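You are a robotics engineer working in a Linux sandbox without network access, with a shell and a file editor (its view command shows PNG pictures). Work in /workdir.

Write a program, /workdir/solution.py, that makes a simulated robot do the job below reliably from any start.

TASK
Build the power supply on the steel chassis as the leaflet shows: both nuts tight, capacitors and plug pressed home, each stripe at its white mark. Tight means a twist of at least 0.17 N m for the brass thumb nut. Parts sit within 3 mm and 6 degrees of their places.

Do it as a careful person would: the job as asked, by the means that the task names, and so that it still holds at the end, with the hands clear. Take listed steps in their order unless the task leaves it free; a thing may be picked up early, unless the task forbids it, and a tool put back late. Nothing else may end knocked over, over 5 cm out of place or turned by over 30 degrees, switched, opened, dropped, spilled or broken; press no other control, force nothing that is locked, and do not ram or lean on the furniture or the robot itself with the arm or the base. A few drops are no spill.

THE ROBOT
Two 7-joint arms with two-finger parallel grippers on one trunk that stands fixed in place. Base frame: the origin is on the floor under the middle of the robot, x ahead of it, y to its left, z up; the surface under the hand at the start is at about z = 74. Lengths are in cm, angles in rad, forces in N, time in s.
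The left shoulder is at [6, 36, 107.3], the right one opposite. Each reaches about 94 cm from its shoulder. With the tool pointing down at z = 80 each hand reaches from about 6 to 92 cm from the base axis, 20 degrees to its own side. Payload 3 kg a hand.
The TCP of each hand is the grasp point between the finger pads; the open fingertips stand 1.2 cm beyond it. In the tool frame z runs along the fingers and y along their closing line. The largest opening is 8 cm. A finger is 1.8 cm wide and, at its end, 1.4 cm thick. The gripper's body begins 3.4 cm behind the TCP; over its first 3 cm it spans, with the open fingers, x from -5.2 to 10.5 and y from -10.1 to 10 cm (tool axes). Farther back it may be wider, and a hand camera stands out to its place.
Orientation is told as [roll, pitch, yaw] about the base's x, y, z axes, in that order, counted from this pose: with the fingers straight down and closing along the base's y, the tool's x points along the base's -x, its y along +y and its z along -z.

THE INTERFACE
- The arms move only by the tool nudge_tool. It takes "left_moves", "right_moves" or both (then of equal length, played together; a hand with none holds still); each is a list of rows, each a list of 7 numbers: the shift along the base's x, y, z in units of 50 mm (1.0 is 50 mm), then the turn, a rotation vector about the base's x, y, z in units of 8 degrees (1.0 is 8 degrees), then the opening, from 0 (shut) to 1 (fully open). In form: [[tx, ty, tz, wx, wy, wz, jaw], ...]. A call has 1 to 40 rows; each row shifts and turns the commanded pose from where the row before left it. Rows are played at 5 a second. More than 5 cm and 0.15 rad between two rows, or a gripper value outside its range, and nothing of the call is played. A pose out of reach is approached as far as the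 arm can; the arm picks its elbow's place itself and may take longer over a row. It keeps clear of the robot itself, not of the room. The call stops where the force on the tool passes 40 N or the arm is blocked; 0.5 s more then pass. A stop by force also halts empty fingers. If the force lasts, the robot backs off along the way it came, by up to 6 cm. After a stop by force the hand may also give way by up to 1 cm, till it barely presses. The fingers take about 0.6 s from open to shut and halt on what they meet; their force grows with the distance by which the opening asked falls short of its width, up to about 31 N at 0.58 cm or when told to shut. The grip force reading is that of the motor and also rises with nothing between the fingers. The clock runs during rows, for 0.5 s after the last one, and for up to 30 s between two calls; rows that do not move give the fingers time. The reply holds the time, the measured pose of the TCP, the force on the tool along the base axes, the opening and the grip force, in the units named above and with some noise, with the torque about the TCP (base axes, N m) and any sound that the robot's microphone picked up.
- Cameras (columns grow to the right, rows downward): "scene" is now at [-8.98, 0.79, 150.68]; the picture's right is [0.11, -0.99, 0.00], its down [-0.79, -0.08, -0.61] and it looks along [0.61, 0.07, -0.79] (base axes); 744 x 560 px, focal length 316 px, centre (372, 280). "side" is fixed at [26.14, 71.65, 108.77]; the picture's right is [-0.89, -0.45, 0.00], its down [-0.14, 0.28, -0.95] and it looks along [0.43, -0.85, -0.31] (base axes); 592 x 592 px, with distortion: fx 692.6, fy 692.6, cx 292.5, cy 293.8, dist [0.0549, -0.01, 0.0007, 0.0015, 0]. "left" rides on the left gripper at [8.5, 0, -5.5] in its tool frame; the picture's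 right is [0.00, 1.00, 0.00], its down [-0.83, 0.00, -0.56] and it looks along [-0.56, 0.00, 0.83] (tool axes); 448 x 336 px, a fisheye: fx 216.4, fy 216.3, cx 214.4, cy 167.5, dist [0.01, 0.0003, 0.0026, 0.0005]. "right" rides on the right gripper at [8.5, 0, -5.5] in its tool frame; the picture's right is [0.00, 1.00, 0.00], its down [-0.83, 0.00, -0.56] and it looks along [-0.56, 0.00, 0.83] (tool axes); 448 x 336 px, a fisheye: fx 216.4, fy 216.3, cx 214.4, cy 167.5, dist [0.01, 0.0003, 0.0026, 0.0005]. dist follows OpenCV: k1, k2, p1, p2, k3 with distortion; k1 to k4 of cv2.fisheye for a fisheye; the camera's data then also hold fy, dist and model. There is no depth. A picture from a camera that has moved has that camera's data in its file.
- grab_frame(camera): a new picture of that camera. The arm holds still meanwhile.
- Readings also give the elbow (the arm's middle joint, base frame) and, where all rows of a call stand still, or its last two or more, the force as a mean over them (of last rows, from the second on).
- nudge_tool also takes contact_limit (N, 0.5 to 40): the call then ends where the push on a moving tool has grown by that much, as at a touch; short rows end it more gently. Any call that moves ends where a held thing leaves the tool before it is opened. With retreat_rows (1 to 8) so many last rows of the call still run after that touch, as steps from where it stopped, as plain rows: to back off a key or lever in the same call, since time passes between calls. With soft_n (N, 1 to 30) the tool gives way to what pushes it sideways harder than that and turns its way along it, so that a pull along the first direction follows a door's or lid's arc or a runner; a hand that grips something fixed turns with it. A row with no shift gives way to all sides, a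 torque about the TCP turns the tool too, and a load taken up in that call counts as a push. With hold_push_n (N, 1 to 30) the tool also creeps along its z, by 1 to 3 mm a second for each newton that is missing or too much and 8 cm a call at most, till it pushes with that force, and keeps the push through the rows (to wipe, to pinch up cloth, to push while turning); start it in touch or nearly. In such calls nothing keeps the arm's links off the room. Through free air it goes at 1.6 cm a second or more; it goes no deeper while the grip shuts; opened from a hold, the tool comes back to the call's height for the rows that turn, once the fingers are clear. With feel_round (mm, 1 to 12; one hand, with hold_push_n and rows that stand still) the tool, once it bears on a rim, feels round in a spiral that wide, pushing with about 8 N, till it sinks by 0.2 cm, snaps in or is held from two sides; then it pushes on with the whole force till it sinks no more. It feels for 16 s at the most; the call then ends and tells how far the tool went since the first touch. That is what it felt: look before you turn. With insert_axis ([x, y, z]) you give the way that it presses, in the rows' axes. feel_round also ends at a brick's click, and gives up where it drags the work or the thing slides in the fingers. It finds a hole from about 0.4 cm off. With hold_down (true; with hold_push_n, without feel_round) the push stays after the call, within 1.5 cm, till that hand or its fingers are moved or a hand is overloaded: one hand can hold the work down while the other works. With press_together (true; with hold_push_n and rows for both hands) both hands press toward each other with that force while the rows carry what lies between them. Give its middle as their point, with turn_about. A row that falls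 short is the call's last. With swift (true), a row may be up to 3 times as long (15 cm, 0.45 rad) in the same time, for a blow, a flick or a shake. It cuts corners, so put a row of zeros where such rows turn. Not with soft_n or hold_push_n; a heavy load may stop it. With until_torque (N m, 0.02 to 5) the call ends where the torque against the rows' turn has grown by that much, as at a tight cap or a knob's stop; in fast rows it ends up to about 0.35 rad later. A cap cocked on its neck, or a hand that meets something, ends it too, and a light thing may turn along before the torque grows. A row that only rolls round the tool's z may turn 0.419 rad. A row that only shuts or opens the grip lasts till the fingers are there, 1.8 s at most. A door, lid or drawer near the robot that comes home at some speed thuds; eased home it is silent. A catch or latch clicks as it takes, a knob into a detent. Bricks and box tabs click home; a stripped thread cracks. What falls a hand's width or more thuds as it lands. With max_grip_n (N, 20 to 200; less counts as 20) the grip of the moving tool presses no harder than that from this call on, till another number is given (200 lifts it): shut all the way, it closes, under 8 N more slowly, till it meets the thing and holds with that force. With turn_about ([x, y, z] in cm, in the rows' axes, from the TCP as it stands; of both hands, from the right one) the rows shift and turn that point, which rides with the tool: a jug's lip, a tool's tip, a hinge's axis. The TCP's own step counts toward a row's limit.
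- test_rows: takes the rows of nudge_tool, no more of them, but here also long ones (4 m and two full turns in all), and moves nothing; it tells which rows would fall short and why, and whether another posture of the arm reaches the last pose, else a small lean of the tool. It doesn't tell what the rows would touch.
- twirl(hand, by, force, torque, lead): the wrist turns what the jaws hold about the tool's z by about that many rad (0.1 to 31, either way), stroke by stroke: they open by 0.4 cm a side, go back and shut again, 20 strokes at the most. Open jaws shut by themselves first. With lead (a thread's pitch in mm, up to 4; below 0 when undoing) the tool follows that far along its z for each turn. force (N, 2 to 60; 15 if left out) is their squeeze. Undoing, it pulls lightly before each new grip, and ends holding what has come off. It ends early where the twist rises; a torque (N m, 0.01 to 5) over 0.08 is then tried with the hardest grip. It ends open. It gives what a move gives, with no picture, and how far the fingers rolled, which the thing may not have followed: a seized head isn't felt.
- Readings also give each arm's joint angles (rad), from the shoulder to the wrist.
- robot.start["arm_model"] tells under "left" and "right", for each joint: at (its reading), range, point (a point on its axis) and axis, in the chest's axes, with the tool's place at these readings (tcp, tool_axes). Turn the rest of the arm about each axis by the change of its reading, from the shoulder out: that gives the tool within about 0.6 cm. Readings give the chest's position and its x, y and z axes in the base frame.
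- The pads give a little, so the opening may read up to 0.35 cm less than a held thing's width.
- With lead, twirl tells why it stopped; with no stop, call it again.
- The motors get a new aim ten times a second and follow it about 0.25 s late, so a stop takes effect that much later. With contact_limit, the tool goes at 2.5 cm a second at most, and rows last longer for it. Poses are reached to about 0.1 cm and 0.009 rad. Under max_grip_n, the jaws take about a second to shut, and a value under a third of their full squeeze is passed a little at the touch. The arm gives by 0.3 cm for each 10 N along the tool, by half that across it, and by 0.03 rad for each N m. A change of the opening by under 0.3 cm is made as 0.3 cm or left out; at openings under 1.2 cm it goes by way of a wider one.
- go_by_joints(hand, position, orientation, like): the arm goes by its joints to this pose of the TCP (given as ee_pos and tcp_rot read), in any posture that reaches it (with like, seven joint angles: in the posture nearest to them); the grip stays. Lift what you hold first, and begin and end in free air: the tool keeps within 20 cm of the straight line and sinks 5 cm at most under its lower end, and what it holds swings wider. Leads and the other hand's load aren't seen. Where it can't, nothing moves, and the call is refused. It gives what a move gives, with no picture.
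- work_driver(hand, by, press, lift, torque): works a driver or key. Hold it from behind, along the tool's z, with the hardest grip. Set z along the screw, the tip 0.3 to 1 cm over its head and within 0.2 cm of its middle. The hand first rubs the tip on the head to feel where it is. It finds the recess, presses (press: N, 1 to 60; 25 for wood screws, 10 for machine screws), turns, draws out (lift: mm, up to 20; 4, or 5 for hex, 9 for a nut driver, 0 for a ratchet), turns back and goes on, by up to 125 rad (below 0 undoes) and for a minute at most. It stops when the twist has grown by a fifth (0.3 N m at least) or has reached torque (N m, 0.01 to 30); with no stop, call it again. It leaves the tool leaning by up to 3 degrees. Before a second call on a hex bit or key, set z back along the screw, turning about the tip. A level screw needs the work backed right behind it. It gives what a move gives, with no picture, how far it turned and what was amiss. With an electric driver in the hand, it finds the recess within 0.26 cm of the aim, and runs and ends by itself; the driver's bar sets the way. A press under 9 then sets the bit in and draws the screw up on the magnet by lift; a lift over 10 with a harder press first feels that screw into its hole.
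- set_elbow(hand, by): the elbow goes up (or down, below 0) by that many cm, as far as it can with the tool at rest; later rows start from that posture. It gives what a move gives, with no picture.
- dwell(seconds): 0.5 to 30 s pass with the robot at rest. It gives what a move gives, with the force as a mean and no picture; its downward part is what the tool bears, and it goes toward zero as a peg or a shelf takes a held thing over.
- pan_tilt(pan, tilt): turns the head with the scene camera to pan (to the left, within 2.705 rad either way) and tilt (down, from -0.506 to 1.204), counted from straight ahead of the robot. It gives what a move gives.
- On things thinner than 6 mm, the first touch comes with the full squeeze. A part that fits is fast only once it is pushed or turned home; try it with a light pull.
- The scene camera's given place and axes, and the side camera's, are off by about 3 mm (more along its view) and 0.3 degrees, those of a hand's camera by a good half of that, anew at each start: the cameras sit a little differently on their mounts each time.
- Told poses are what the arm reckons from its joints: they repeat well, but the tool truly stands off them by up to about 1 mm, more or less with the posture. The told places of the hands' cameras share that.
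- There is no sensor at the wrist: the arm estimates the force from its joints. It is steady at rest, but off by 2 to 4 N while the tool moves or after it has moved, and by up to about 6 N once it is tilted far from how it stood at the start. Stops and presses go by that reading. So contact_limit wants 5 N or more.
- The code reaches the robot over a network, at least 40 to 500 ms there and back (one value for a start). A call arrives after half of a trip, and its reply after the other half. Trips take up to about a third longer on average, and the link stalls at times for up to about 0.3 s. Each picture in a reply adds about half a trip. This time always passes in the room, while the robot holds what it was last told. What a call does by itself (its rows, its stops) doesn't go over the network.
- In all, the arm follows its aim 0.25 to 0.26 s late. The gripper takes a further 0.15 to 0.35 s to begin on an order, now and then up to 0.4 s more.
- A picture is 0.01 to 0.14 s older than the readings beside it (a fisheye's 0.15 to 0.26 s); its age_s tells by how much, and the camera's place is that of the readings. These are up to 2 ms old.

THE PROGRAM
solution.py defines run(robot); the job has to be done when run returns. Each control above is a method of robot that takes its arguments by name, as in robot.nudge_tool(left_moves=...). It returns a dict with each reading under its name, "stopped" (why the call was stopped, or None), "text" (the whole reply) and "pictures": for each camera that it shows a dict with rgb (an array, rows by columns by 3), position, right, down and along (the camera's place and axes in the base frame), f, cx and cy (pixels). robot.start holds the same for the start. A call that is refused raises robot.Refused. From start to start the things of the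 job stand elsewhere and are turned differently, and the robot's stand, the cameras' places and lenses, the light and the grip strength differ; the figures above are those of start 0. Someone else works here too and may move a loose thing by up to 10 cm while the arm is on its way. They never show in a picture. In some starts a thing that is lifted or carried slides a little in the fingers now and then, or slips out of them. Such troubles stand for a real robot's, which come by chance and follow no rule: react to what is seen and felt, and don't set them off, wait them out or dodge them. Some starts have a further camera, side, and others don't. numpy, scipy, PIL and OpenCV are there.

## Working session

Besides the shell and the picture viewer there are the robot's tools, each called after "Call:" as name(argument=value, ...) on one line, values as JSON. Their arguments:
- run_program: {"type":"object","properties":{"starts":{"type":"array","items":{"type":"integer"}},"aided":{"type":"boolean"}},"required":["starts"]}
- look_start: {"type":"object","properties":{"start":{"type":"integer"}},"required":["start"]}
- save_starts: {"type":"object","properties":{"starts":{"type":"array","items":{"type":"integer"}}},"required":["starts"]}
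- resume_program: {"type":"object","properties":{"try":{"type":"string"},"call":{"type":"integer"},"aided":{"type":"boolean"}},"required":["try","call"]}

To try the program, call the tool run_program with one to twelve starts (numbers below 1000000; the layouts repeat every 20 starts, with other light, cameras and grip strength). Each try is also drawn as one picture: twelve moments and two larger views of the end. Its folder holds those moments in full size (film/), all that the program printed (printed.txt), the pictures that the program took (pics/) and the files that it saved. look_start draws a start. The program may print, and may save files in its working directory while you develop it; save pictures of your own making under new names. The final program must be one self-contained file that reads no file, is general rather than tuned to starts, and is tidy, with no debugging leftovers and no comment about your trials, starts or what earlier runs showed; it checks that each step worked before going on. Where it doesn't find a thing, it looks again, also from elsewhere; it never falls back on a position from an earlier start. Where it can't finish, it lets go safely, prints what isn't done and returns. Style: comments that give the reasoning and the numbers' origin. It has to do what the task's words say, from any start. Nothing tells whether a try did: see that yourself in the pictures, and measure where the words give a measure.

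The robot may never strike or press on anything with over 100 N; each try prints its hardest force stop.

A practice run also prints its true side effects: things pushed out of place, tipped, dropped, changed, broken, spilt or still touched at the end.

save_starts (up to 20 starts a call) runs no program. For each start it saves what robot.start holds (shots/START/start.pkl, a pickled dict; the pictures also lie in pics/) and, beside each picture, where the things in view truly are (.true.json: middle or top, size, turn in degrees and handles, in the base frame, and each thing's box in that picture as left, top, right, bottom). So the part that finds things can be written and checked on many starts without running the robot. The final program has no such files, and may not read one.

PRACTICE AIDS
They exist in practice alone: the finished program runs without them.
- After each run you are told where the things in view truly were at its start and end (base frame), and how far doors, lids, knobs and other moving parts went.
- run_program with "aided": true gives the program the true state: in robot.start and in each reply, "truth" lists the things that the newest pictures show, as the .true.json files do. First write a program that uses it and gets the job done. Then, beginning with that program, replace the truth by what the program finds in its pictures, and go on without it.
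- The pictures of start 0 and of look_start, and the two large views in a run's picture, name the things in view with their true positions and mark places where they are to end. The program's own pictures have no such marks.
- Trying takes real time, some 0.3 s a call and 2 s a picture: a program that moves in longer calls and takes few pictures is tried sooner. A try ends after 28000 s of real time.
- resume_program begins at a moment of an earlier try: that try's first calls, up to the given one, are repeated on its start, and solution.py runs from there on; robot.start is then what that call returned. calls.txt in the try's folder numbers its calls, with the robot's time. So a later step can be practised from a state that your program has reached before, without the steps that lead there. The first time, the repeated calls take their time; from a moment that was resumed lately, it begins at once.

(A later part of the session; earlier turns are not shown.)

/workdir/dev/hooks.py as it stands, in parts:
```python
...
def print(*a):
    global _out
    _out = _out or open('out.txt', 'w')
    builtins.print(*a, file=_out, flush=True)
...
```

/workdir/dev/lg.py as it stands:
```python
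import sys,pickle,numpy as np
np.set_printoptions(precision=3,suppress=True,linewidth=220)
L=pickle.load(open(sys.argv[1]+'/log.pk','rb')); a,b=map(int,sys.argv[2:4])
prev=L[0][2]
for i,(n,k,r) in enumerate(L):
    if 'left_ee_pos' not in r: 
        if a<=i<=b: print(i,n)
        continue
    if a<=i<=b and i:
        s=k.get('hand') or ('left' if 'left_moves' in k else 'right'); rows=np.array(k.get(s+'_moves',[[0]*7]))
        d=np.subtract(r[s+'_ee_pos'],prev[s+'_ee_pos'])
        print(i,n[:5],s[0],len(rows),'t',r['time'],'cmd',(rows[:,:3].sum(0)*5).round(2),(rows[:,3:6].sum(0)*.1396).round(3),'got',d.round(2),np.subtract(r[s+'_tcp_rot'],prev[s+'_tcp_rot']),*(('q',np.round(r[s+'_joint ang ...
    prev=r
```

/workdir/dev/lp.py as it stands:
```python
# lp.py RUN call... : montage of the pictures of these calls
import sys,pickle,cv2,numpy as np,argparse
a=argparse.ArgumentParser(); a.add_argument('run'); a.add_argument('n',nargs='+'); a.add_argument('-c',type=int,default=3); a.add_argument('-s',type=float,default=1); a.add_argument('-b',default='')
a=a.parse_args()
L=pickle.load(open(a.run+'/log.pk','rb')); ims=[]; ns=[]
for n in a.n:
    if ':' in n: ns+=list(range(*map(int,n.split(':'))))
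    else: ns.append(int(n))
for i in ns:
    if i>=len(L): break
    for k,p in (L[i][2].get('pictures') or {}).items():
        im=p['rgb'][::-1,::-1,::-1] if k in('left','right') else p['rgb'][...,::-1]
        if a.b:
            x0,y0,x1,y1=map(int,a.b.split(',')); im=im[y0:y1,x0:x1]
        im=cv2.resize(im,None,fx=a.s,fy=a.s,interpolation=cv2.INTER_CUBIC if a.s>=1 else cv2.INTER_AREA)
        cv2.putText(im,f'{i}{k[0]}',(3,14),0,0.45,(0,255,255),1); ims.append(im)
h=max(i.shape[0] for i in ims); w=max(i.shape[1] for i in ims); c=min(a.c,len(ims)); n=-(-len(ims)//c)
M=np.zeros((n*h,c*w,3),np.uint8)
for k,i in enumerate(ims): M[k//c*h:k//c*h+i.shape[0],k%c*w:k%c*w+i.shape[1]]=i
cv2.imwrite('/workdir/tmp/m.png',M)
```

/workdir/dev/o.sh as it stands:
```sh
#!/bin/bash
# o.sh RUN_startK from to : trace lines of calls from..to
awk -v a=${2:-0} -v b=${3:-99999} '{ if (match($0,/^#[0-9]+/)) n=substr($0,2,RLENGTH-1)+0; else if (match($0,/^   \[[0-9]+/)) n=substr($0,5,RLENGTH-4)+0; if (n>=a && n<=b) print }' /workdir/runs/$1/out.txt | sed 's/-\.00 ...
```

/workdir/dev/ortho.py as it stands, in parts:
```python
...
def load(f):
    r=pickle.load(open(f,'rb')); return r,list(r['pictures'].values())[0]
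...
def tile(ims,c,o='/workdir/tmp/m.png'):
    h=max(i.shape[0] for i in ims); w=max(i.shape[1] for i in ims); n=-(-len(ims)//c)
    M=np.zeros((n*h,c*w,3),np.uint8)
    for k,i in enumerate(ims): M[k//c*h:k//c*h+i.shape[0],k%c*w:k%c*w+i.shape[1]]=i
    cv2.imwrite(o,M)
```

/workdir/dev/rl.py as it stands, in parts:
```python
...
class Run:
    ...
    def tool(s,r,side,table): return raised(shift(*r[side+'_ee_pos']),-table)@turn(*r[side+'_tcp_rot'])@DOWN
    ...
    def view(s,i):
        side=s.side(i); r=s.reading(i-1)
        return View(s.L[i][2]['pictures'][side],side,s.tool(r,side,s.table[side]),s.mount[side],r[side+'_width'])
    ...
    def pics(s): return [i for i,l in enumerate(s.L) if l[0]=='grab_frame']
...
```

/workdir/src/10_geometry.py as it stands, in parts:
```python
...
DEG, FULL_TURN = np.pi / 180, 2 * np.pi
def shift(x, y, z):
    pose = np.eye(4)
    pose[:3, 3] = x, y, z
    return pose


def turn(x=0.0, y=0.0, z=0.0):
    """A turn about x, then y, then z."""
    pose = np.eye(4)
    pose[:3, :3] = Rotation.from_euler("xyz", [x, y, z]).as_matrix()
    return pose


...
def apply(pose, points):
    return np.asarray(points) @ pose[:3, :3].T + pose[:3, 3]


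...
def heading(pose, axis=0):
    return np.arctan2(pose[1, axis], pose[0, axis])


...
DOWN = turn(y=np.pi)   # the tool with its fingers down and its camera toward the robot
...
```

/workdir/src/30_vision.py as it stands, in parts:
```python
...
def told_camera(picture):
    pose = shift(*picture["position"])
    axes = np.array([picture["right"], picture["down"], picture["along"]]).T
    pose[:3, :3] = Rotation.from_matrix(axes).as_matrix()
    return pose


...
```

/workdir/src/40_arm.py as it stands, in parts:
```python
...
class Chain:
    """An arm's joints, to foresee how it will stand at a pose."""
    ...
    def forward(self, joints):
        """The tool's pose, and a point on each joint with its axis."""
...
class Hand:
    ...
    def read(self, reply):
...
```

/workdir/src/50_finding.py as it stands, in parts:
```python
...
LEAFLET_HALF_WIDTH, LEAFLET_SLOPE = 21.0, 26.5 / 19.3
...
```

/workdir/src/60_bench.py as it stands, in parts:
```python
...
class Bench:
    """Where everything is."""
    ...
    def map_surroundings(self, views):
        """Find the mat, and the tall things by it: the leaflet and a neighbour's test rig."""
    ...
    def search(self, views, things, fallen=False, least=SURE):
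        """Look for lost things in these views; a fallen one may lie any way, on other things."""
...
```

View /workdir/runs/018_start0/film.png

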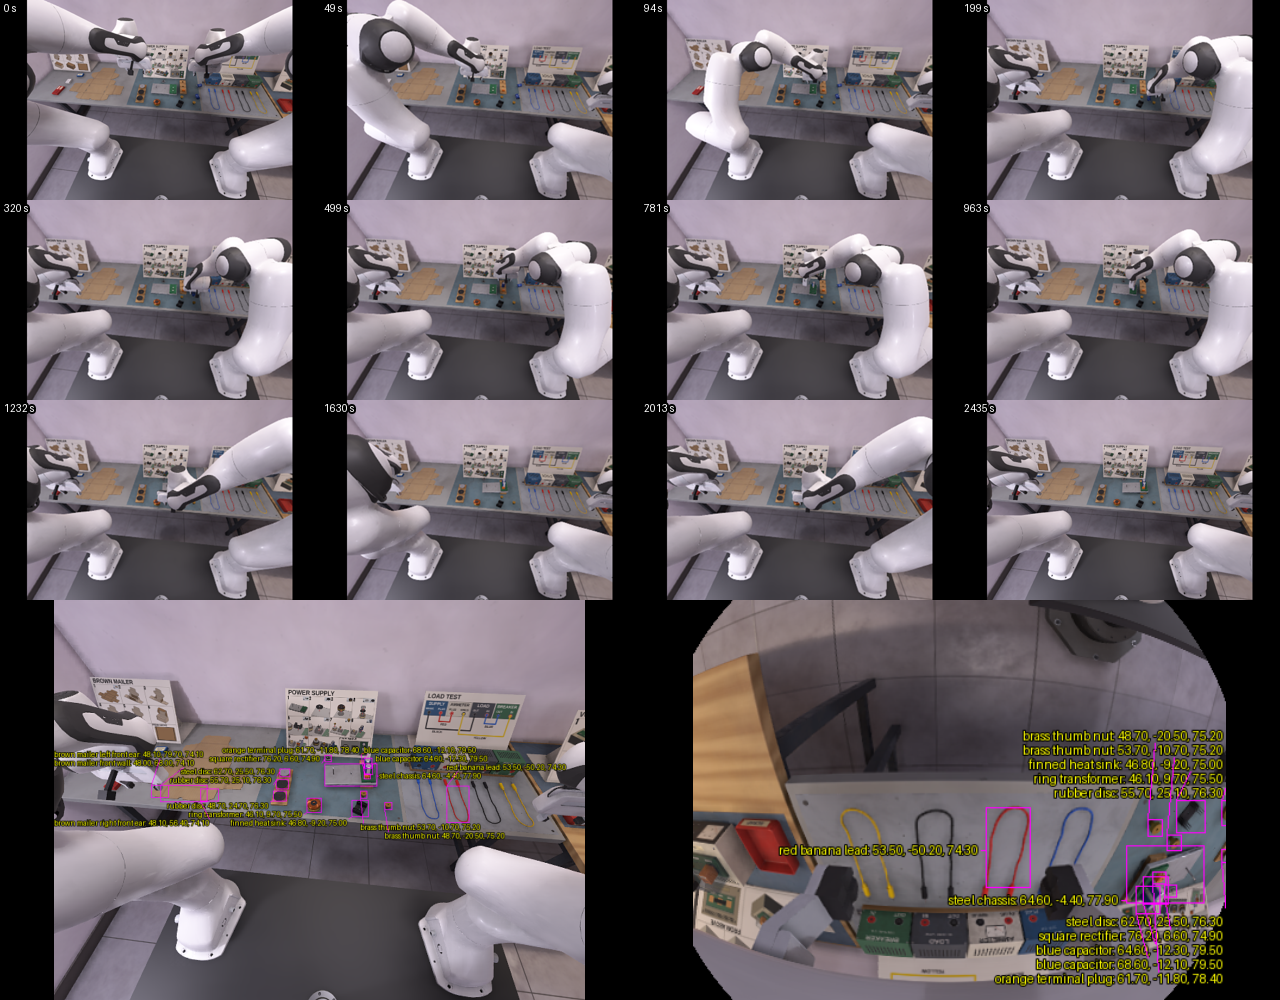

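```bash
cd /workdir && cat > dev/pins.py <<'E'
import sys,re,glob
for d in sys.argv[1:]:
  for f in sorted(glob.glob(f'runs/{d}*/out.txt')):
    line='';what='';tops=0
    for l in open(f):
        if '=====' in l: what=l.split()[3][:3]
        if 'pins on' in l:
            if line: print(line)
            line=f'{f[5:-8]} {l.split()[0]} {what} on {l.split()[-1]}'; on=True; tops=0
        elif line and 'since the first touch' in l and 'went' not in line: line+=' went '+re.search(r'touch: (\[.*?\])',l)[1]+(' SNAP' if 'snap' in l else '')+' '+l.split('] ')[1][:12].split('|')[0]
        elif line and ' felt ' in l and 'felt' not in line: line+=' felt '+re.search(r'F\[.*?\]',l)[0]+l.split()[-1]
        elif line and 'AGAIN' in l: line+=' AGAIN'
        elif line and ' top ' in l: tops+=1; line+=' top '+l.split()[-1]
        elif line and 'snap' in l: line+=' SNAP'
    print(line)
E
python3 dev/pins.py 018; W=200 dev/o.sh 018_start8 596 647 | head -24;  W=230 dev/o.sh 018_start8 1100 1200 | grep -v " base " | head -24
```

```text
018_start0 #384 cap on 0.63 went [-0.34, -0.14, -0.27]   felt F[-1.1  2.3  7.3]-.38] top 0.34 SNAP top -0.01 top -0.01
018_start0 #478 cap on 0.67 went [-0.11, -0.02, -0.43]   felt F[1.8 4.1 6.7]-.23] top 0.19 SNAP top -0.03 top -0.03
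018_start0 #523 plu on 0.56 went [-0.46, -0.3, -0.59] SNAP it sank and  felt F[-1.   1.4  1.9].07] AGAIN
018_start1 #252 cap on 0.56 went [-0.03, -0.04, -0.14]   felt F[ 0.4 -5.8 11. ]-.43] top 0.47 SNAP top 0.06 top 0.05
018_start1 #305 cap on 0.58 went [-0.12, 0.0, -0.23]   felt F[-5.8 -1.5 11.5]-.35] top 0.40 SNAP top 0.01 top 0.01
018_start1 #349 plu on 0.58 went [-0.1, -0.13, -0.16] it sank and  felt F[0.9 1.  2. ]-.38] top 0.47 SNAP top 0.05 top 0.04
018_start19 #451 cap on 0.59 went [0.0, -0.16, -0.22]   felt F[-0.6  5.6  7. ]-.37] top 0.48 SNAP top 0.04 top 0.04
018_start19 #685 cap on 0.51 went [-0.07, 0.07, -0.19]   felt F[-4.8 -5.2  7.9]-.34] top 0.43 SNAP top 0.03 top 0.03
018_start2 #575 cap on 0.56 went [-0.03, -0.02, -0.21]   felt F[ 3.7 -0.5 10.6]-.36] top 0.36 SNAP top 0.15 top 0.03
018_start2 #852 cap on 0.57 went [-0.12, -0.47, -0.3] it sank and  felt F[-0.8  2.9 -1. ]-.25] AGAIN
018_start2 #867 cap on 0.60 went [-0.25, -0.18, -0.47] SNAP it sank and  felt F[-0.2  3.8  0.5]-.12] top 0.12 top -0.01 top -0.01
018_start8 #236 cap on 0.57 went [-0.25, -0.24, -0.17] it sank and  felt F[-0.3  0.3 -1.2]-.36] top 0.37 SNAP top -0.01 top 0.00
018_start8 #422 cap on 0.59 went [-0.01, -0.01, -0.09]   felt F[0.5 2.  5.3]-.47] AGAIN
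018_start8 #435 cap on 0.55 went [-0.41, -0.36, -0.13] it sank and  felt F[0.4 0.8 1.2]-.44] AGAIN
018_start8 #452 cap on 0.64 went [-0.19, -0.12, -0.08] it sank and  felt F[ 0.1 -0.7 -0.7]-.50] AGAIN
018_start8 #497 cap on 0.57 went [0.02, 0.0, -0.17]   felt F[-2.5  0.1  6.3]-.35] top 0.37 SNAP top 0.00 top 0.00
018_start8 #1279 plu on 0.55 went [0.0, 0.01, -0.54] SNAP it sank and  felt F[0.8 1.6 2.3].04] top 0.04 top 0.03 top 0.03
#596 part plug [39.84 -20.48 1.95] err[.04 .02 .05] y99 0.87 1.71 [-.02 -.02 0 0 0 -.01]
#596 move ===== plug left press grip 0 gap 0.80 bite 0.90 cost 2.93 [39.84 -20.48 2.74 -2.98 0 0] [49.35 16.36 3.74 -.13 0 0]
#601 part plug [39.86 -20.51 1.95] err[.06 -.01 .05] y99 0.79 1.62 [.01 -.03 0 0 0 0]
#605 part plug [39.85 -20.51 1.93] err[.05 -.01 .03] y99 0.84 1.65 [0 0 -.02 0 0 0]
#609 shut l p[39.82 -20.51 2.76] F[-0.1 -0.7  3.2] w2.31 [-.03 0 .04 0 0 0]
#611 grip plug [39.85 -20.50 1.93] err[.05 0 -.07] y99
#615 hold plug [50.10 16.27 8.80] err[0 -.03 0] y-98 0.88 0.88
#615 base chassi [44.04 9.02 3.10] err[.04 .02 0] y82 0.95 [.01 .03 0 0 0 0]
#619 SLID plug [49.81 16.31 5.41] err[.41 -.09 1.01] y-98 0.78 0.50 [-.16 0 -1.11 0 .44 0]
#619 lack 4.52
Setback: there is no room to set the plug down as it is held.
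   [622 t=1184.7] the held thing left the tool
#639 search plug [45.18 11.51 2.31] err[-.02 .01 .01] y-130 t90 tilt 90 [1.43 .76]
#646 block [.92 736.03] [.92 670.03] [.35 233.02] [.60 314.01]
#646 move ===== plug right lay grip 1 gap 0.80 bite 0.54 cost 5.42 [44.91 11.73 3.59 4.03 .35 0] [47.15 -10.75 2.02 1.57 .35 0]
#1110 search plug [50.16 14.70 3.61] err[.06 0 -.09] y78 t180 tilt 180 [1.44 1.44 1.35 1.34]
#1117 block [.94 729.83] [.91 683.83] [.36 230.49] [.63 342.18]
#1117 move ===== plug left lay grip 0 gap 0.80 bite 0.59 cost 8.51 [51.42 14.42 3.97 -.22 .96 0] [46.79 -10.06 1.97 -2.88 -.61 0]
#1121 part plug [50.16 14.73 3.64] err[.06 .03 -.06] y78 t180 0.90 1.76 [0 .03 0 0 0 0]
   [1123 t=2106.5] the arm was blocked | the left wrist leant on something, up to 17 N
   [1124 t=2107.7]  | the left wrist leant on something, up to 10 N
   [1125 dwell t=2108.8]  | the left wrist leant on something, up to 10 N
#1126 part plug [50.15 14.73 3.65] err[.05 .03 -.05] y78 t180 0.90 1.61 [0 .01 .01 0 0 0]
   [1127 t=2110.4] the arm was blocked (hand on something outside) | the left wrist leant on something, up to 22 N
   [1128 t=2112.0] the arm was blocked | the left wrist leant on something, up to 15 N
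Setback: the hand met something.
#1139 search plug [50.18 14.71 3.56] err[.08 .01 -.14] y78 t180 tilt 180 [1.54 1.54 1.54 1.43]
#1139 search rubber disc [46.89 27.89 2.28] err[-.01 -.01 -.02] tilt 0 [1.02 1.01 1.01 1.00]
#1139 search rectifier [56.00 1.33 .75] err[.10 -.07 -.15] y-177 tilt 0 [1.24 1.24 1.24]
#1148 block [.93 723.63] [.91 678.77] [.36 231.36] [.61 329.57]
#1148 move ===== plug left lay grip 0 gap 0.80 bite 0.59 cost 8.51 [51.45 14.44 3.97 -.21 .96 0] [46.79 -10.06 1.97 -2.88 -.61 0]
#1152 part plug [50.14 14.71 3.64] err[.04 .01 -.06] y78 t180 0.90 1.71 [-.05 0 0 0 0 0]
#1156 part plug [50.15 14.71 3.63] err[.05 .01 -.07] y78 t180 0.89 1.59 [.01 .01 -.01 0 0 -.01]
   [1157 t=2178.3] the arm was blocked | the left wrist leant on something, up to 12 N
   [1158 t=2179.4] the arm was blocked | the left wrist leant on something, up to 16 N
   [1160 t=2182.4]  | the left wrist leant on something, up to 20 N
   [1161 t=2184.1]  | the left wrist leant on something, up to 20 N
#1161 shut l p[51.54 14.29 4.22] F[0.8 0.4 2.5] w2.28 [.12 -.14 .26 -.01 0 0]
   [1162 dwell t=2185.5]  | the left wrist leant on something, up to 20 N
```

```bash
cd /workdir && grep "SLID\|left the tool" runs/018_start*/out.txt | cut -c6-170; python3 dev/lg.py runs/018_start8 615 623 | cut -c1-200; python3 dev/lp.py runs/018_start8 611 615 619 -c 3 -s 2.5 -b 140,60,330,220
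```

```text
018_start0/out.txt:#528 SLID plug [66.84 -3.22 9.29] err[.04 .08 -.11] y90 t21 0.64 0.25 [.41 .00 .06 -.00 .38 .00]
018_start1/out.txt:#109 SLID plug [47.51 -3.71 .96] err[.01 -.01 -.04] y-180 t90 0.83 0.33 [-.02 .00 .39 .00 .00 .00]
018_start1/out.txt:#112 SLID plug [47.54 -3.72 1.20] err[.04 -.02 -.00] y180 t90 0.82 0.33
018_start2/out.txt:#857 SLID capaci [56.57 -.48 10.36] err[-.03 .02 .06] y89 0.63 0.36 [-.02 .00 .19 .00 .00 .00]
018_start2/out.txt:#861 SLID capaci [51.90 -4.84 5.71] err[-.10 -.04 .11] y90 0.60 0.33 [.02 .00 -.05 -.00 -.01 -.00]
018_start8/out.txt:   [457 nudge_tool t=882.2] the held thing left the tool | 
018_start8/out.txt:#584 SLID plug [39.78 -20.48 3.16] err[.08 .02 -.04] y99 t2 0.72 0.07 [.14 .00 .17 .00 .02 .00]
018_start8/out.txt:#587 SLID plug [39.83 -20.48 3.17] err[.03 .02 .07] y99 0.76 0.07 [-.01 .00 -.00 -.00 -.01 -.00]
018_start8/out.txt:#619 SLID plug [49.81 16.31 5.41] err[.41 -.09 1.01] y-98 0.78 0.50 [-.16 .00 -1.11 -.00 .44 .00]
018_start8/out.txt:   [622 nudge_tool t=1184.7] the held thing left the tool | 
018_start8/out.txt:#766 SLID plug [49.34 16.34 5.53] err[.04 .04 1.13] y-98 0.55 0.47 [.14 .00 -1.17 .00 .14 -.00]
018_start8/out.txt:#874 SLID plug [49.61 16.30 5.57] err[.21 -.00 1.07] y-98 0.71 0.46 [.04 -.00 -1.15 -.00 .43 .00]
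018_start8/out.txt:#984 SLID plug [49.33 16.37 5.54] err[-.07 -.03 1.14] y-98 0.65 0.45 [.26 .00 -1.30 -.00 .49 .00]
018_start8/out.txt:   [989 nudge_tool t=1850.2] the held thing left the tool | 
018_start8/out.txt:#1088 SLID plug [49.49 16.39 5.56] err[.09 -.01 1.16] y-98 0.72 0.41 [.14 .00 -1.30 .00 .48 -.00]
018_start8/out.txt:   [1091 nudge_tool t=2021.8] the held thing left the tool | 
018_start8/out.txt:#1276 SLID plug [49.44 16.37 4.36] err[.04 -.03 -.04] y-98 0.57 0.45 [-.09 .00 -.00 .00 -.09 .00]
615 grab_frame
616 nudge l 4 t 1173.8 cmd [-0.75  0.11 -0.47] [-0.002 -0.004  0.008] got [-0.74  0.13 -0.47] [ 0.001 -0.009  0.016] p [49.4, 16.4, 83.18] F [1.2, 0.2, 0.1] w 2.31  
617 nudge l 10 t 1176.5 cmd [-0.01 -0.02 -3.98] [-0.001  0.005 -0.008] got [ 0.04 -0.03 -3.98] [-0.002  0.011 -0.007] p [49.44, 16.37, 79.2] F [1.8, 0.3, 2.0] w 2.31  {'contact_limit': 10}
618 dwell r 1 t 1177.7 cmd [0 0 0] [0. 0. 0.] got [0.01 0.   0.  ] [0. 0. 0.] p [31.08, -60.03, 98.96] F [-1.2, -0.5, -0.1] w 3.21  {'seconds': 0.5}
619 grab_frame
620 dwell r 1 t 1180.5 cmd [0 0 0] [0. 0. 0.] got [0. 0. 0.] [0. 0. 0.] p [31.08, -60.03, 98.96] F [-1.3, -0.4, -0.1] w 3.21  {'seconds': 1}
621 nudge l 5 t 1182.2 cmd [0.  0.  1.5] [0. 0. 0.] got [-0.01 -0.02  1.51] [0. 0. 0.] p [49.44, 16.35, 80.72] F [0.9, 0.8, -1.6] w 2.31  
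622 nudge l 26 t 1184.7 cmd [ -9.36 -36.82   2.48] [-0.31  -0.005 -2.848] got [ -2.62 -10.14   2.46] [-0.003 -0.124 -0.789] p [46.82, 6.21, 83.18] F [0.6, 0.8, 1.8] w 0.0 STOP 
623 nudge l 3 t 1186.4 cmd [0. 0. 0.] [0. 0. 0.] got [-0.03 -0.01  0.  ] [0.    0.    0.002] p [46.79, 6.2, 83.18] F [0.9, 0.4, 1.8] w 0.99  
```

View /workdir/tmp/m.png

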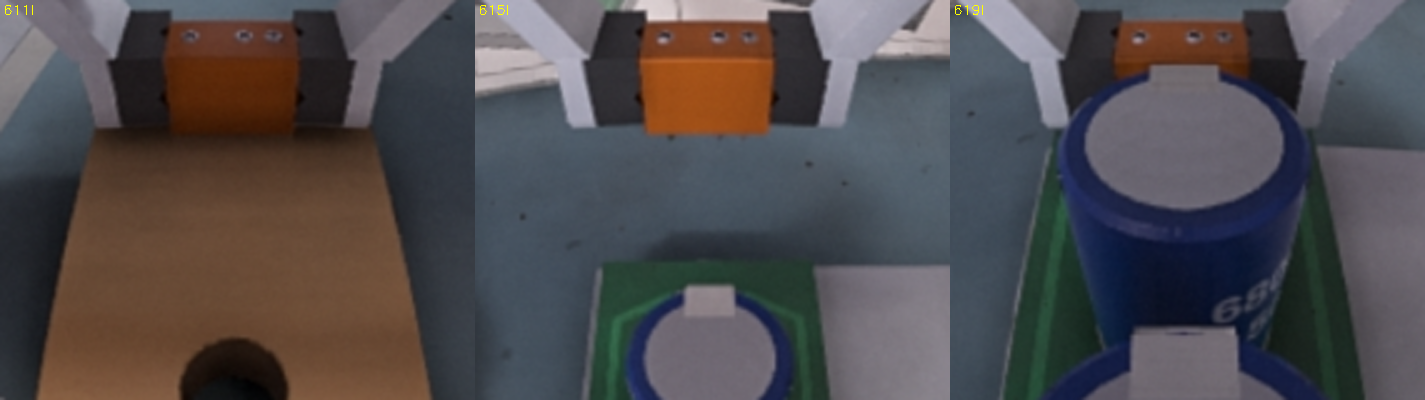

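```bash
cd /workdir && for r in "454 457" "985 989" "1089 1091" "767 772"; do python3 dev/lg.py runs/018_start8 $r | grep -v dwell | cut -c1-175; done; python3 - <<'E'
import pickle
L=pickle.load(open('runs/018_start8/log.pk','rb'))
print(L[1091][2]['text'][:600])
print([ (i,L[i][2]['left_grasp_force']) for i in range(1072,1092) if 'left_grasp_force' in L[i][2]])
E
grep -n "force on the tool\|force passed\|N)" runs/018_start[28]/out.txt | cut -c1-250 | head
```

```text
454 nudge r 5 t 873.2 cmd [0.  0.  1.2] [0. 0. 0.] got [0.   0.01 1.21] [-0.001 -0.001 -0.008] p [45.46, 16.78, 80.74] F [-0.1, 0.5, 0.0] w 2.94  
456 nudge r 5 t 876.5 cmd [0.  0.  1.5] [0. 0. 0.] got [0.03 0.02 1.55] [0. 0. 0.] p [45.5, 16.79, 82.26] F [-0.2, 0.9, -1.0] w 2.94  
457 nudge r 25 t 882.2 cmd [  5.95 -35.32   2.34] [ 0.015  0.007 -2.855] got [  5.9  -35.44   2.33] [ 0.017 -0.021 -2.859] p [51.4, -18.65, 84.59] F [0.1, -0.7, 0.5] w 1.86 ST
986 nudge l 5 t 1841.1 cmd [0.  0.  1.5] [0. 0. 0.] got [0.01 0.01 1.51] [-0.002 -0.002  0.006] p [49.37, 16.38, 80.64] F [-0.8, -0.5, -1.6] w 2.31  
987 nudge l 27 t 1847.2 cmd [ -9.74 -36.97   2.56] [-0.339 -0.007 -2.845] got [ -9.71 -37.     2.57] [-0.002 -0.487 -2.845] p [39.66, -20.62, 83.21] F [1.0, 2.8, 1.3] w 2.31  
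988 set_e l 1 t 1848.5 cmd [0 0 0] [0. 0. 0.] got [0.09 0.   0.04] [0.002 0.    0.002] p [39.75, -20.62, 83.25] F [0.0, 1.6, 1.5] w 2.31  {'hand': 'left', 'by': 30}
989 nudge l 6 t 1850.2 cmd [-0.12  0.03 -5.  ] [-0.     0.001 -0.003] got [-0.08 -0.01 -4.98] [ 0.     0.    -0.008] p [39.67, -20.63, 78.27] F [-0.7, -0.2, 1.3] w 0.0 STOP 
1090 nudge l 5 t 2019.3 cmd [0.  0.  1.5] [0. 0. 0.] got [0.03 0.01 1.54] [0. 0. 0.] p [49.44, 16.41, 80.75] F [-1.0, 0.9, 0.4] w 2.31  
1091 nudge l 26 t 2021.8 cmd [ -9.66 -36.95   2.44] [-0.335 -0.004 -2.842] got [ -2.73 -10.25   2.44] [-0.006 -0.131 -0.782] p [46.71, 6.16, 83.19] F [1.4, -0.1, 1.8] w 0.0 ST
768 nudge l 5 t 1475.2 cmd [0.  0.  1.5] [0. 0. 0.] got [0.03 0.01 1.48] [ 0.     0.    -0.002] p [49.41, 16.34, 80.72] F [1.1, 0.3, 0.7] w 2.31  
769 nudge l 25 t 1480.9 cmd [ -9.64 -36.78   2.47] [-0.097 -0.001 -2.843] got [ -9.69 -36.73   2.48] [ 0.002 -0.139 -2.836] p [39.72, -20.39, 83.2] F [0.2, 0.7, 0.6] w 2.31  
770 set_e l 1 t 1482.0 cmd [0 0 0] [0. 0. 0.] got [0.04 0.02 0.01] [ 0.     0.001 -0.009] p [39.76, -20.37, 83.21] F [0.7, 0.7, 1.1] w 2.31  {'hand': 'left', 'by': 30}
771 nudge l 6 t 1483.9 cmd [ 0.01 -0.07 -5.13] [0.002 0.002 0.001] got [-0.06 -0.07 -5.15] [0. 0. 0.] p [39.7, -20.44, 78.06] F [-0.4, -1.4, 1.2] w 2.31  
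772 nudge l 2 t 1485.0 cmd [ 0.07 -0.   -0.4 ] [0.002 0.002 0.001] got [ 0.07 -0.04 -0.38] [-0.006  0.     0.   ] p [39.77, -20.48, 77.68] F [-0.4, -0.7, 0.9] w 2.31  {'contac
time: 2021.8
left_ee_pos: [46.71, 6.16, 83.19]
left_tcp_rot: [0.0, -0.126, -0.918]
left_wrist_force: [1.4, -0.1, 1.8]
left_moment: [-0.1, 0.24, -0.16]
left_width: 0.0
left_grasp_force: 30.8
left_joint angles: [-1.81, -0.382, 2.524, 2.414, 0.712, 0.368, -0.819]
left_elbow: [14.88, 19.59, 134.11]
right_ee_pos: [31.04, -59.98, 98.89]
right_tcp_rot: [-0.002, -0.001, -0.004]
right_wrist_force: [-1.5, -1.4, -1.1]
right_moment: [0.18, -0.18, -0.04]
right_width: 8.01
right_grasp_force: 0.1
right_joint angles: [-0.443, -0.541, -0.342, 2.806, -0.23, 0.864, -0.585]
right_elbow: [-3.91, -34.39, 138.42]
le
[(1072, 0.1), (1074, 0.1), (1075, 0.1), (1076, 39.9), (1077, 39.9), (1079, 40.3), (1080, 40.1), (1081, 40.1), (1082, 40.4), (1083, 40.1), (1085, 39.9), (1086, 40.2), (1087, 40.2), (1089, 40.0), (1090, 40.1), (1091, 30.8)]
runs/018_start2/out.txt:179:   [594 nudge_tool t=1096.7] the force on the tool passed its limit at 40 N (the readings are from after the stop) | heard: snap
runs/018_start8/out.txt:74:   [258 nudge_tool t=479.1] the force on the tool passed its limit at 79 N (the readings are from after the stop) | heard: snap
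runs/018_start8/out.txt:159:   [521 nudge_tool t=1014.7] the force on the tool passed its limit at 58 N (the readings are from after the stop) | heard: snap
```

```bash
cd /workdir && cat > tmp/w1.py <<'E'
exec(open('/workdir/dev/rl.py').read())
R=Run('runs/018_start8'); V=[R.view(i) for i in R.pics()[:8]]
b=Bench(); foot=b.map_surroundings(V); print(foot[:3,3],heading(foot)/DEG)
ch=Chain(R.L[0][2],'left')
for i in (1122,1123,1127,1157,1160):
    r=R.L[i][2]; q=np.array(r['left_joint angles']); tool,pts,ax=ch.forward(q)
    loc=apply(inv(foot),pts[3:]); d=(loc[:,2]-loc[:,0]*LEAFLET_SLOPE)/np.hypot(1,LEAFLET_SLOPE)
    print(i,q,tool[:3,3],pts[4:].round(1).tolist(),d.round(1))
print(apply(inv(tool),pts[4:]), ax[4:]@tool[:3,:3])
print([t for l in R.L[:40] for t in l[2].get('truth',[]) if 'leaflet' in t['name']][:1])
E
python3 tmp/w1.py; grep -c leant runs/01[3-8]_*/out.txt | grep -v ":0"; ls runs/018_start8/film
```

```text
[63.75  5.5   0.  ] 0.5
1122 [0.243 0.831 0.175 1.534 0.044 1.733 0.194] [51.349 14.396  8.524] [[63.5, 13.5, 27.4], [63.5, 13.5, 27.4], [59.4, 12.6, 14.2]] [52.8 16.3 16.3 11.9]
1123 [0.244 0.855 0.173 1.524 0.042 1.719 0.194] [51.425 14.406  7.366] [[63.6, 13.5, 26.3], [63.6, 13.5, 26.3], [59.4, 12.7, 13.1]] [52.1 15.6 15.6 11.1]
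1127 [0.246 0.869 0.171 1.52  0.04  1.707 0.192] [51.444 14.4    6.597] [[63.5, 13.5, 25.5], [63.5, 13.5, 25.5], [59.4, 12.6, 12.3]] [51.7 15.2 15.2 10.7]
1157 [0.213 0.902 0.211 1.506 0.014 1.696 0.211] [51.474 14.407  5.37 ] [[63.7, 13.7, 24.2], [63.7, 13.7, 24.2], [59.5, 12.7, 11.1]] [50.7 14.3 14.3  9.9]
1160 [0.215 0.923 0.208 1.499 0.01  1.676 0.209] [51.562 14.431  4.206] [[63.7, 13.7, 23.2], [63.7, 13.7, 23.2], [59.6, 12.7, 10.0]] [50.1 13.6 13.6  9.2]
[[  8.606   1.83  -20.702]
 [  8.606   1.83  -20.702]
 [ -0.002   0.002 -10.   ]] [[ 0.973  0.206  0.105]
 [-0.208  0.978  0.   ]
 [ 0.     0.    -1.   ]]
[{'name': 'leaflet', 'centre': [73.3, 5.6, 87.3], 'size': [42.0, 19.3, 26.5], 'yaw': -89.0, 'tilt': 0, 'foot_top_z': [74.0, 100.5]}]
runs/018_start8/out.txt:11
00_0s.png
01_50s.png
02_113s.png
03_210s.png
04_340s.png
05_526s.png
06_809s.png
07_1027s.png
08_1270s.png
09_1563s.png
10_2023s.png
11_2420s.png
```

```bash
cd /workdir && cat > tmp/w2.py <<'E'
exec(open('/workdir/dev/rl.py').read())
ims=[]
for k in range(20):
    f=f'shots/{k}/start.pkl'
    if not os.path.exists(f): continue
    st=pickle.load(open(f,'rb')); p=st['pictures'].get('side')
    if p is None: continue
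    cam=told_camera(p)
    for side in ('left','right'):
        tool=shift(*st[side+'_ee_pos'])@turn(*st[side+'_tcp_rot'])@DOWN
        def pr(P):
            q=apply(inv(cam)@tool,P); return np.c_[p['cx']+p['f']*q[:,0]/q[:,2],p['cy']+p['f']*q[:,1]/q[:,2]]
        top=pr(np.array([[0,0,-17.]]))[0]
        if 10<top[1]<500 and 60<top[0]<530:
            print(k,side,top.round(),apply(inv(tool),cam[:3,3]).round())
            im=p['rgb'][...,::-1].copy()
            for z in (0,-10,-15,-20,-25):
                for x in (-10,-5,0,5,10): cv2.circle(im,tuple(pr(np.array([[x,0,z]]))[0].round().astype(int)),1,(0,0,255),-1)
            ims.append(im[:300])
print(len(ims))
if not ims:
    st=pickle.load(open('shots/0/start.pkl','rb')); p=st['pictures']['scene']; cam=told_camera(p); im=cv2.resize(p['rgb'][...,::-1],None,fx=4,fy=4,interpolation=cv2.INTER_CUBIC)
    for side in ('left','right'):
        tool=shift(*st[side+'_ee_pos'])@turn(*st[side+'_tcp_rot'])@DOWN
        for z in (0,-10,-15,-20,-25,-30):
            for x in (-5,0,5): cv2.circle(im,tuple((4*pr(np.array([[0,x,z]]))[0]).round().astype(int)),2,(0,0,255),-1)
    ims=[im[60:700,900:2100]]
tile(ims[:4],min(2,len(ims)),'tmp/m.png')
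E
python3 tmp/w2.py
```

```text
1 left [81. 12.] [ 37.  34. -41.]
3 right [433. 106.] [ 18.  12. -74.]
9 right [ 97. 237.] [-17.  18. -69.]
12 left [ 85. 107.] [ 33. -23. -74.]
12 right [523.  53.] [ 42.  21. -75.]
13 right [386.  18.] [ 48. -44. -29.]
14 right [474.  51.] [ 59. -29. -39.]
15 left [101.  16.] [ 53. -23. -70.]
17 right [511.  52.] [ 58. -60. -27.]
9
```

View /workdir/tmp/m.png

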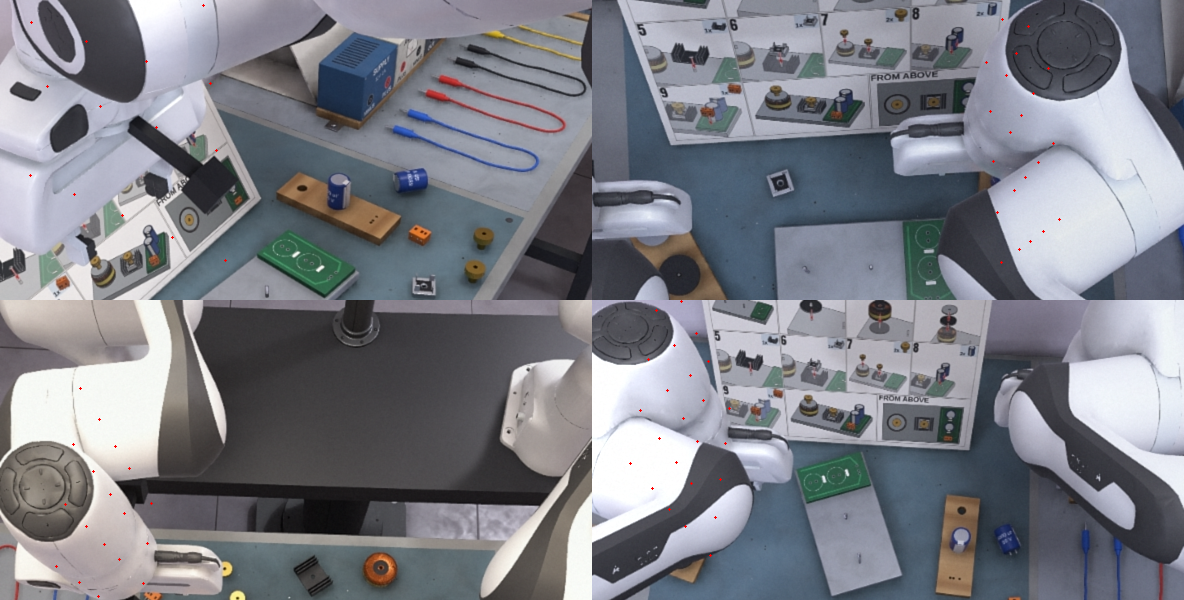

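```bash
cd /workdir && W=150 dev/o.sh 018_start2 210 300 | grep -v " base \| hold " | head -30; python3 dev/lp.py runs/018_start2 215:230 263:280 -c 3 -s 1 
```

```text
#215 block [.89 722.04] [.89 671.46] [.37 248.84] [.59 321.90]
#215 move ===== capacitor right lay grip 1 gap 0.80 bite 0.90 cost 3.51 [52.26 -24.92 2.91 .56 0 0] [42.43 -8.45 2.91 4.19 0 0]
#218 part capaci [52.02 -24.74 1.49] err[-.08 -.04 -.01] y122 t90 0.93 1.02 [-.09 -.06 0 0 0 0]
#222 part capaci [52.02 -24.74 1.48] err[-.08 -.04 -.02] y122 t90 0.93 1.12 [0 0 -.01 0 0 0]
#225 shut r p[52.21 -25.00 2.83] F[ 1.9  3.9 -2.2] w4.12 [.03 -.03 -.07 0 0 0]
#227 grip capaci [52.03 -24.77 1.48] err[-.07 -.07 -.02] y-59 t90
   [230 t=394.7] touch
   [231 t=395.8] touch
Setback: the hand met something.
   [236 t=413.1] touch
   [237 t=414.3] touch
#248 search capacitor [51.84 -24.83 1.47] err[-.06 -.03 -.03] y-148 t90 tilt 90 [.84 .84 .84 .27]
#248 search plug [39.67 -8.30 .66] err[-.03 0 -.04] y-180 t90 tilt 90 [1.44 1.44 1.44 .32]
#248 search heat sink [41.83 -22.81 1.11] err[.03 -.01 .11] y13 tilt 0 [.82 .82 .82]
#248 search thumb nut [40.37 -13.37 1.27] err[-.03 -.07 .07] tilt 0 [1.56 1.56]
#248 search thumb nut
#248 search rectifier [41.34 -2.76 .77] err[-.06 .04 -.13] y-133 tilt 0 [1.06 1.05 1.05 .26]
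#257 search thumb nut [30.47 -15.82 1.17] err[-.03 -.02 -.03] tilt 0 [1.51 1.51]
#263 block [.89 731.71] [.88 688.43] [.35 244.50] [.58 334.44]
#263 move ===== capacitor right lay grip 1 gap 0.80 bite 0.90 cost 3.51 [52.01 -25.08 2.91 .53 0 0] [42.43 -8.45 2.91 4.19 0 0]
#266 part capaci [52.38 -25.22 1.49] err[.48 -.42 -.01] y-148 t90 0.94 0.70 [2.38 -3.50 0 0 0 -3.12]
Setback: the capacitor has moved.
#274 block [.90 730.48] [.88 675.91] [.34 229.25] [.61 347.08]
#274 move ===== capacitor right lay grip 1 gap 0.80 bite 0.90 cost 2.71 [52.21 -24.98 2.91 .55 0 0] [42.43 -8.45 2.91 1.05 0 0]
#277 part capaci [52.37 -25.18 1.49] err[.47 -.38 -.01] y-148 t90 0.95 0.74 [-.01 .04 0 0 0 0]
#281 part capaci [51.80 -24.85 1.47] err[-.10 -.05 -.03] y-148 t90 0.85 0.46 [-2.44 3.43 -.02 0 0 3.14]
Setback: the capacitor is not where it was.
#292 search capacitor [51.86 -24.83 1.42] err[-.04 -.03 -.08] y-148 t90 tilt 90 [.72 .71 .71 .27]
#298 block [.89 725.15] [.88 692.04] [.35 234.43] [.59 345.52]
#298 move ===== capacitor right lay grip 1 gap 0.80 bite 0.90 cost 3.51 [52.02 -25.08 2.91 .54 0 0] [42.43 -8.45 2.91 4.19 0 0]
```

View /workdir/tmp/m.png

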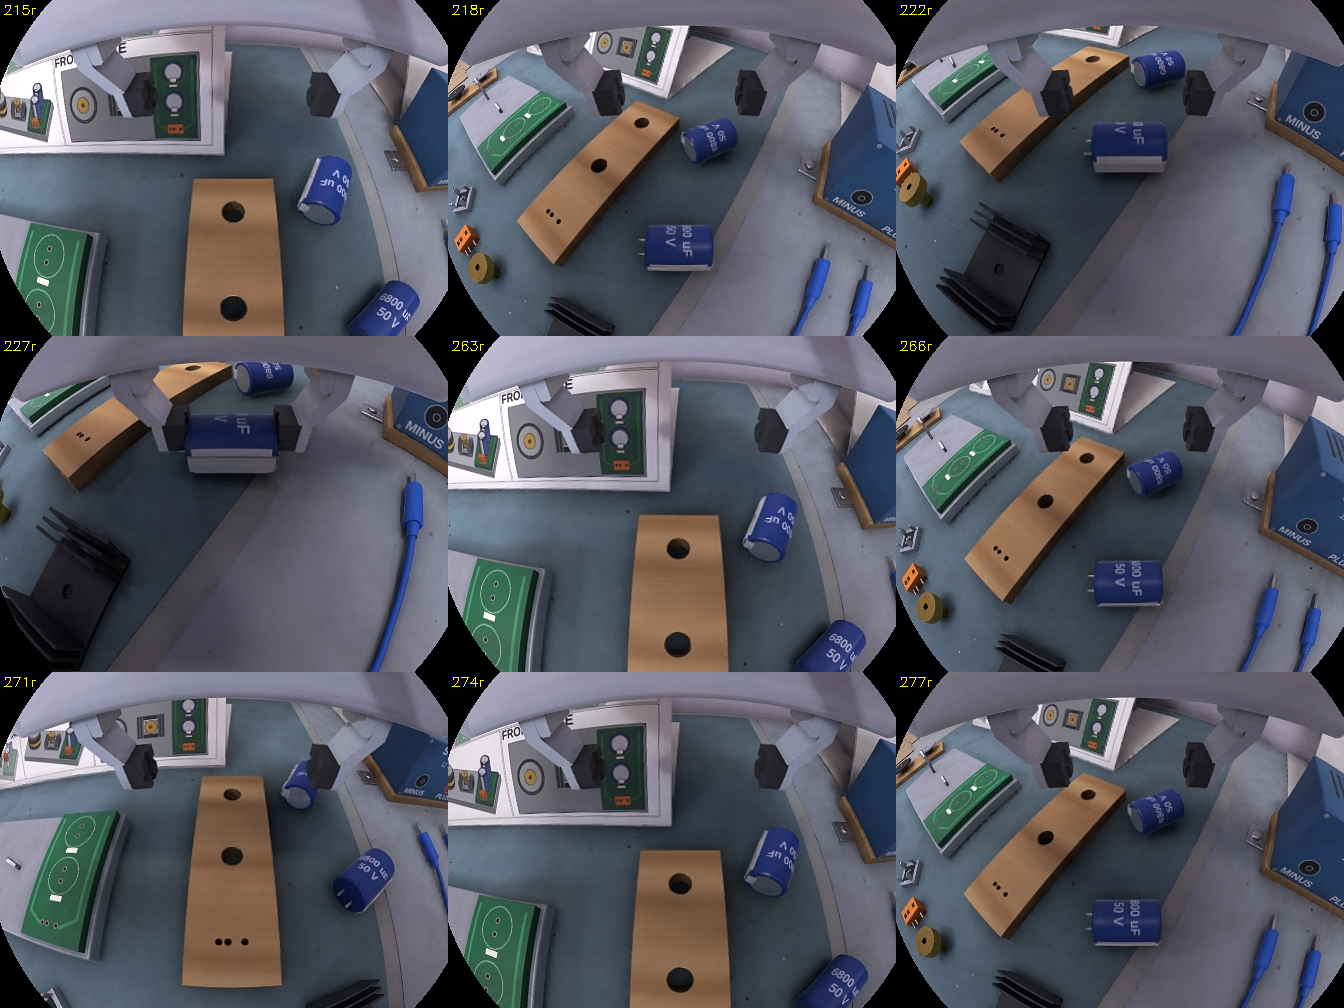

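```bash
cd /workdir && W=150 dev/o.sh 018_start2 170 214 | head; grep -n "search plug" runs/018_start{2,8,19}/out.txt | awk '{print $1,$4,$5,$6,$7,$8,$9,$(NF-3),$(NF-2),$(NF-1),$NF}' | sed 's/runs.018_//; s/.out.txt:[0-9]*:/ /' | awk 'NR%6==0' | cut -c1-110 | head -14; python3 dev/lg.py runs/018_start2 228 232 | cut -c1-170
```

```text
#175 search plug [39.60 -8.36 .67] err[0 .04 -.03] y-179 t90 tilt 90 [1.59 1.59 1.58 .24]
#181 block [.89 726.89] [.88 665.66] [.34 237.18] [.61 328.81]
Setback: there is no room to grip the plug.
#192 search plug [39.59 -8.35 .70] err[-.01 .05 0] y-179 t90 tilt 90 [1.59 1.59 1.59]
#198 block [.89 737.75] [.88 660.66] [.35 239.63] [.63 333.57]
Setback: there is no room to grip the plug.
#209 search plug [39.60 -8.37 .68] err[0 .03 -.02] y-179 t90 tilt 90 [1.60 1.60 1.60 .29]
start2 #158 [39.58 -8.36 .68] err[-.02 .04 -.02] 90 [1.56 1.55 1.55]
start2 #436 [39.70 -8.27 .68] err[.00 .03 -.02] [1.57 1.57 1.57 .24]
start2 #693 [39.69 -8.28 .69] err[-.01 .02 -.01] 90 [1.57 1.56 1.56]
start2 #951 [39.70 -8.27 .69] err[.00 .03 -.01] 90 [1.57 1.57 1.57]
start2 #1053 [39.71 -8.27 .70] err[.01 .03 .00] 90 [1.56 1.56 1.56]
start8 #71 [51.45 -6.45 .71] err[-.05 .05 .01] t90 tilt 90 [1.43]
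start8 #173 [51.44 -6.47 .71] err[-.06 .03 .01] 90 [1.61 1.61 1.61]
start8 #329 [51.45 -6.45 .70] err[-.05 .05 -.00] 90 [1.62 1.62 1.62]
start8 #674 [44.91 11.75 2.26] err[.01 .05 -.04] 90 [1.44 1.44 .92]
start19 #83 [40.04 2.06 .70] err[-.06 -.04 -.00] t90 tilt 90 [1.33]
start19 #217 [40.01 2.07 .67] err[-.09 -.03 -.03] 90 [1.56 1.55 1.55]
start19 #555 [40.04 2.07 .62] err[-.06 -.03 -.08] 90 [1.56 1.56 1.56]
start19 #749 [40.07 2.08 .61] err[-.03 -.02 -.09] 90 [1.56 1.56 1.56]
start19 #884 [40.05 2.08 .64] err[-.05 -.02 -.06] 90 [1.50 1.50 1.50]
228 nudge r 5 t 386.3 cmd [0.  0.  1.5] [0. 0. 0.] got [-0.04 -0.01  1.57] [0.    0.    0.001] p [52.17, -25.01, 78.33] F [1.3, 3.8, -2.9] w 4.12  
229 nudge r 31 t 393.1 cmd [-9.74 16.55  1.12] [0.    0.    3.623] got [-9.72 16.51  1.06] [ 0.     0.001 -2.661] p [42.45, -8.5, 79.39] F [-1.3, 2.4, -0.2] w 4.12  
230 nudge r 6 t 394.7 cmd [-0.02  0.04 -1.92] [-0.001  0.001  0.002] got [-0.05  0.04 -1.22] [-0.002  0.001  0.009] p [42.4, -8.46, 78.17] F [-0.5, 3.4, -0.3] w 4.12 STOP
231 nudge r 3 t 395.8 cmd [ 0.03  0.   -0.7 ] [-0.003 -0.001 -0.007] got [ 0.05 -0.01  0.  ] [-0.001  0.001 -0.004] p [42.45, -8.47, 78.17] F [0.0, 2.1, -0.9] w 4.12 STOP
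232 dwell r 1 t 397.4 cmd [0 0 0] [0. 0. 0.] got [-0.01 -0.01  0.01] [0. 0. 0.] p [42.44, -8.48, 78.18] F [0.2, 2.2, -1.4] w 4.12  {'seconds': 1}
```

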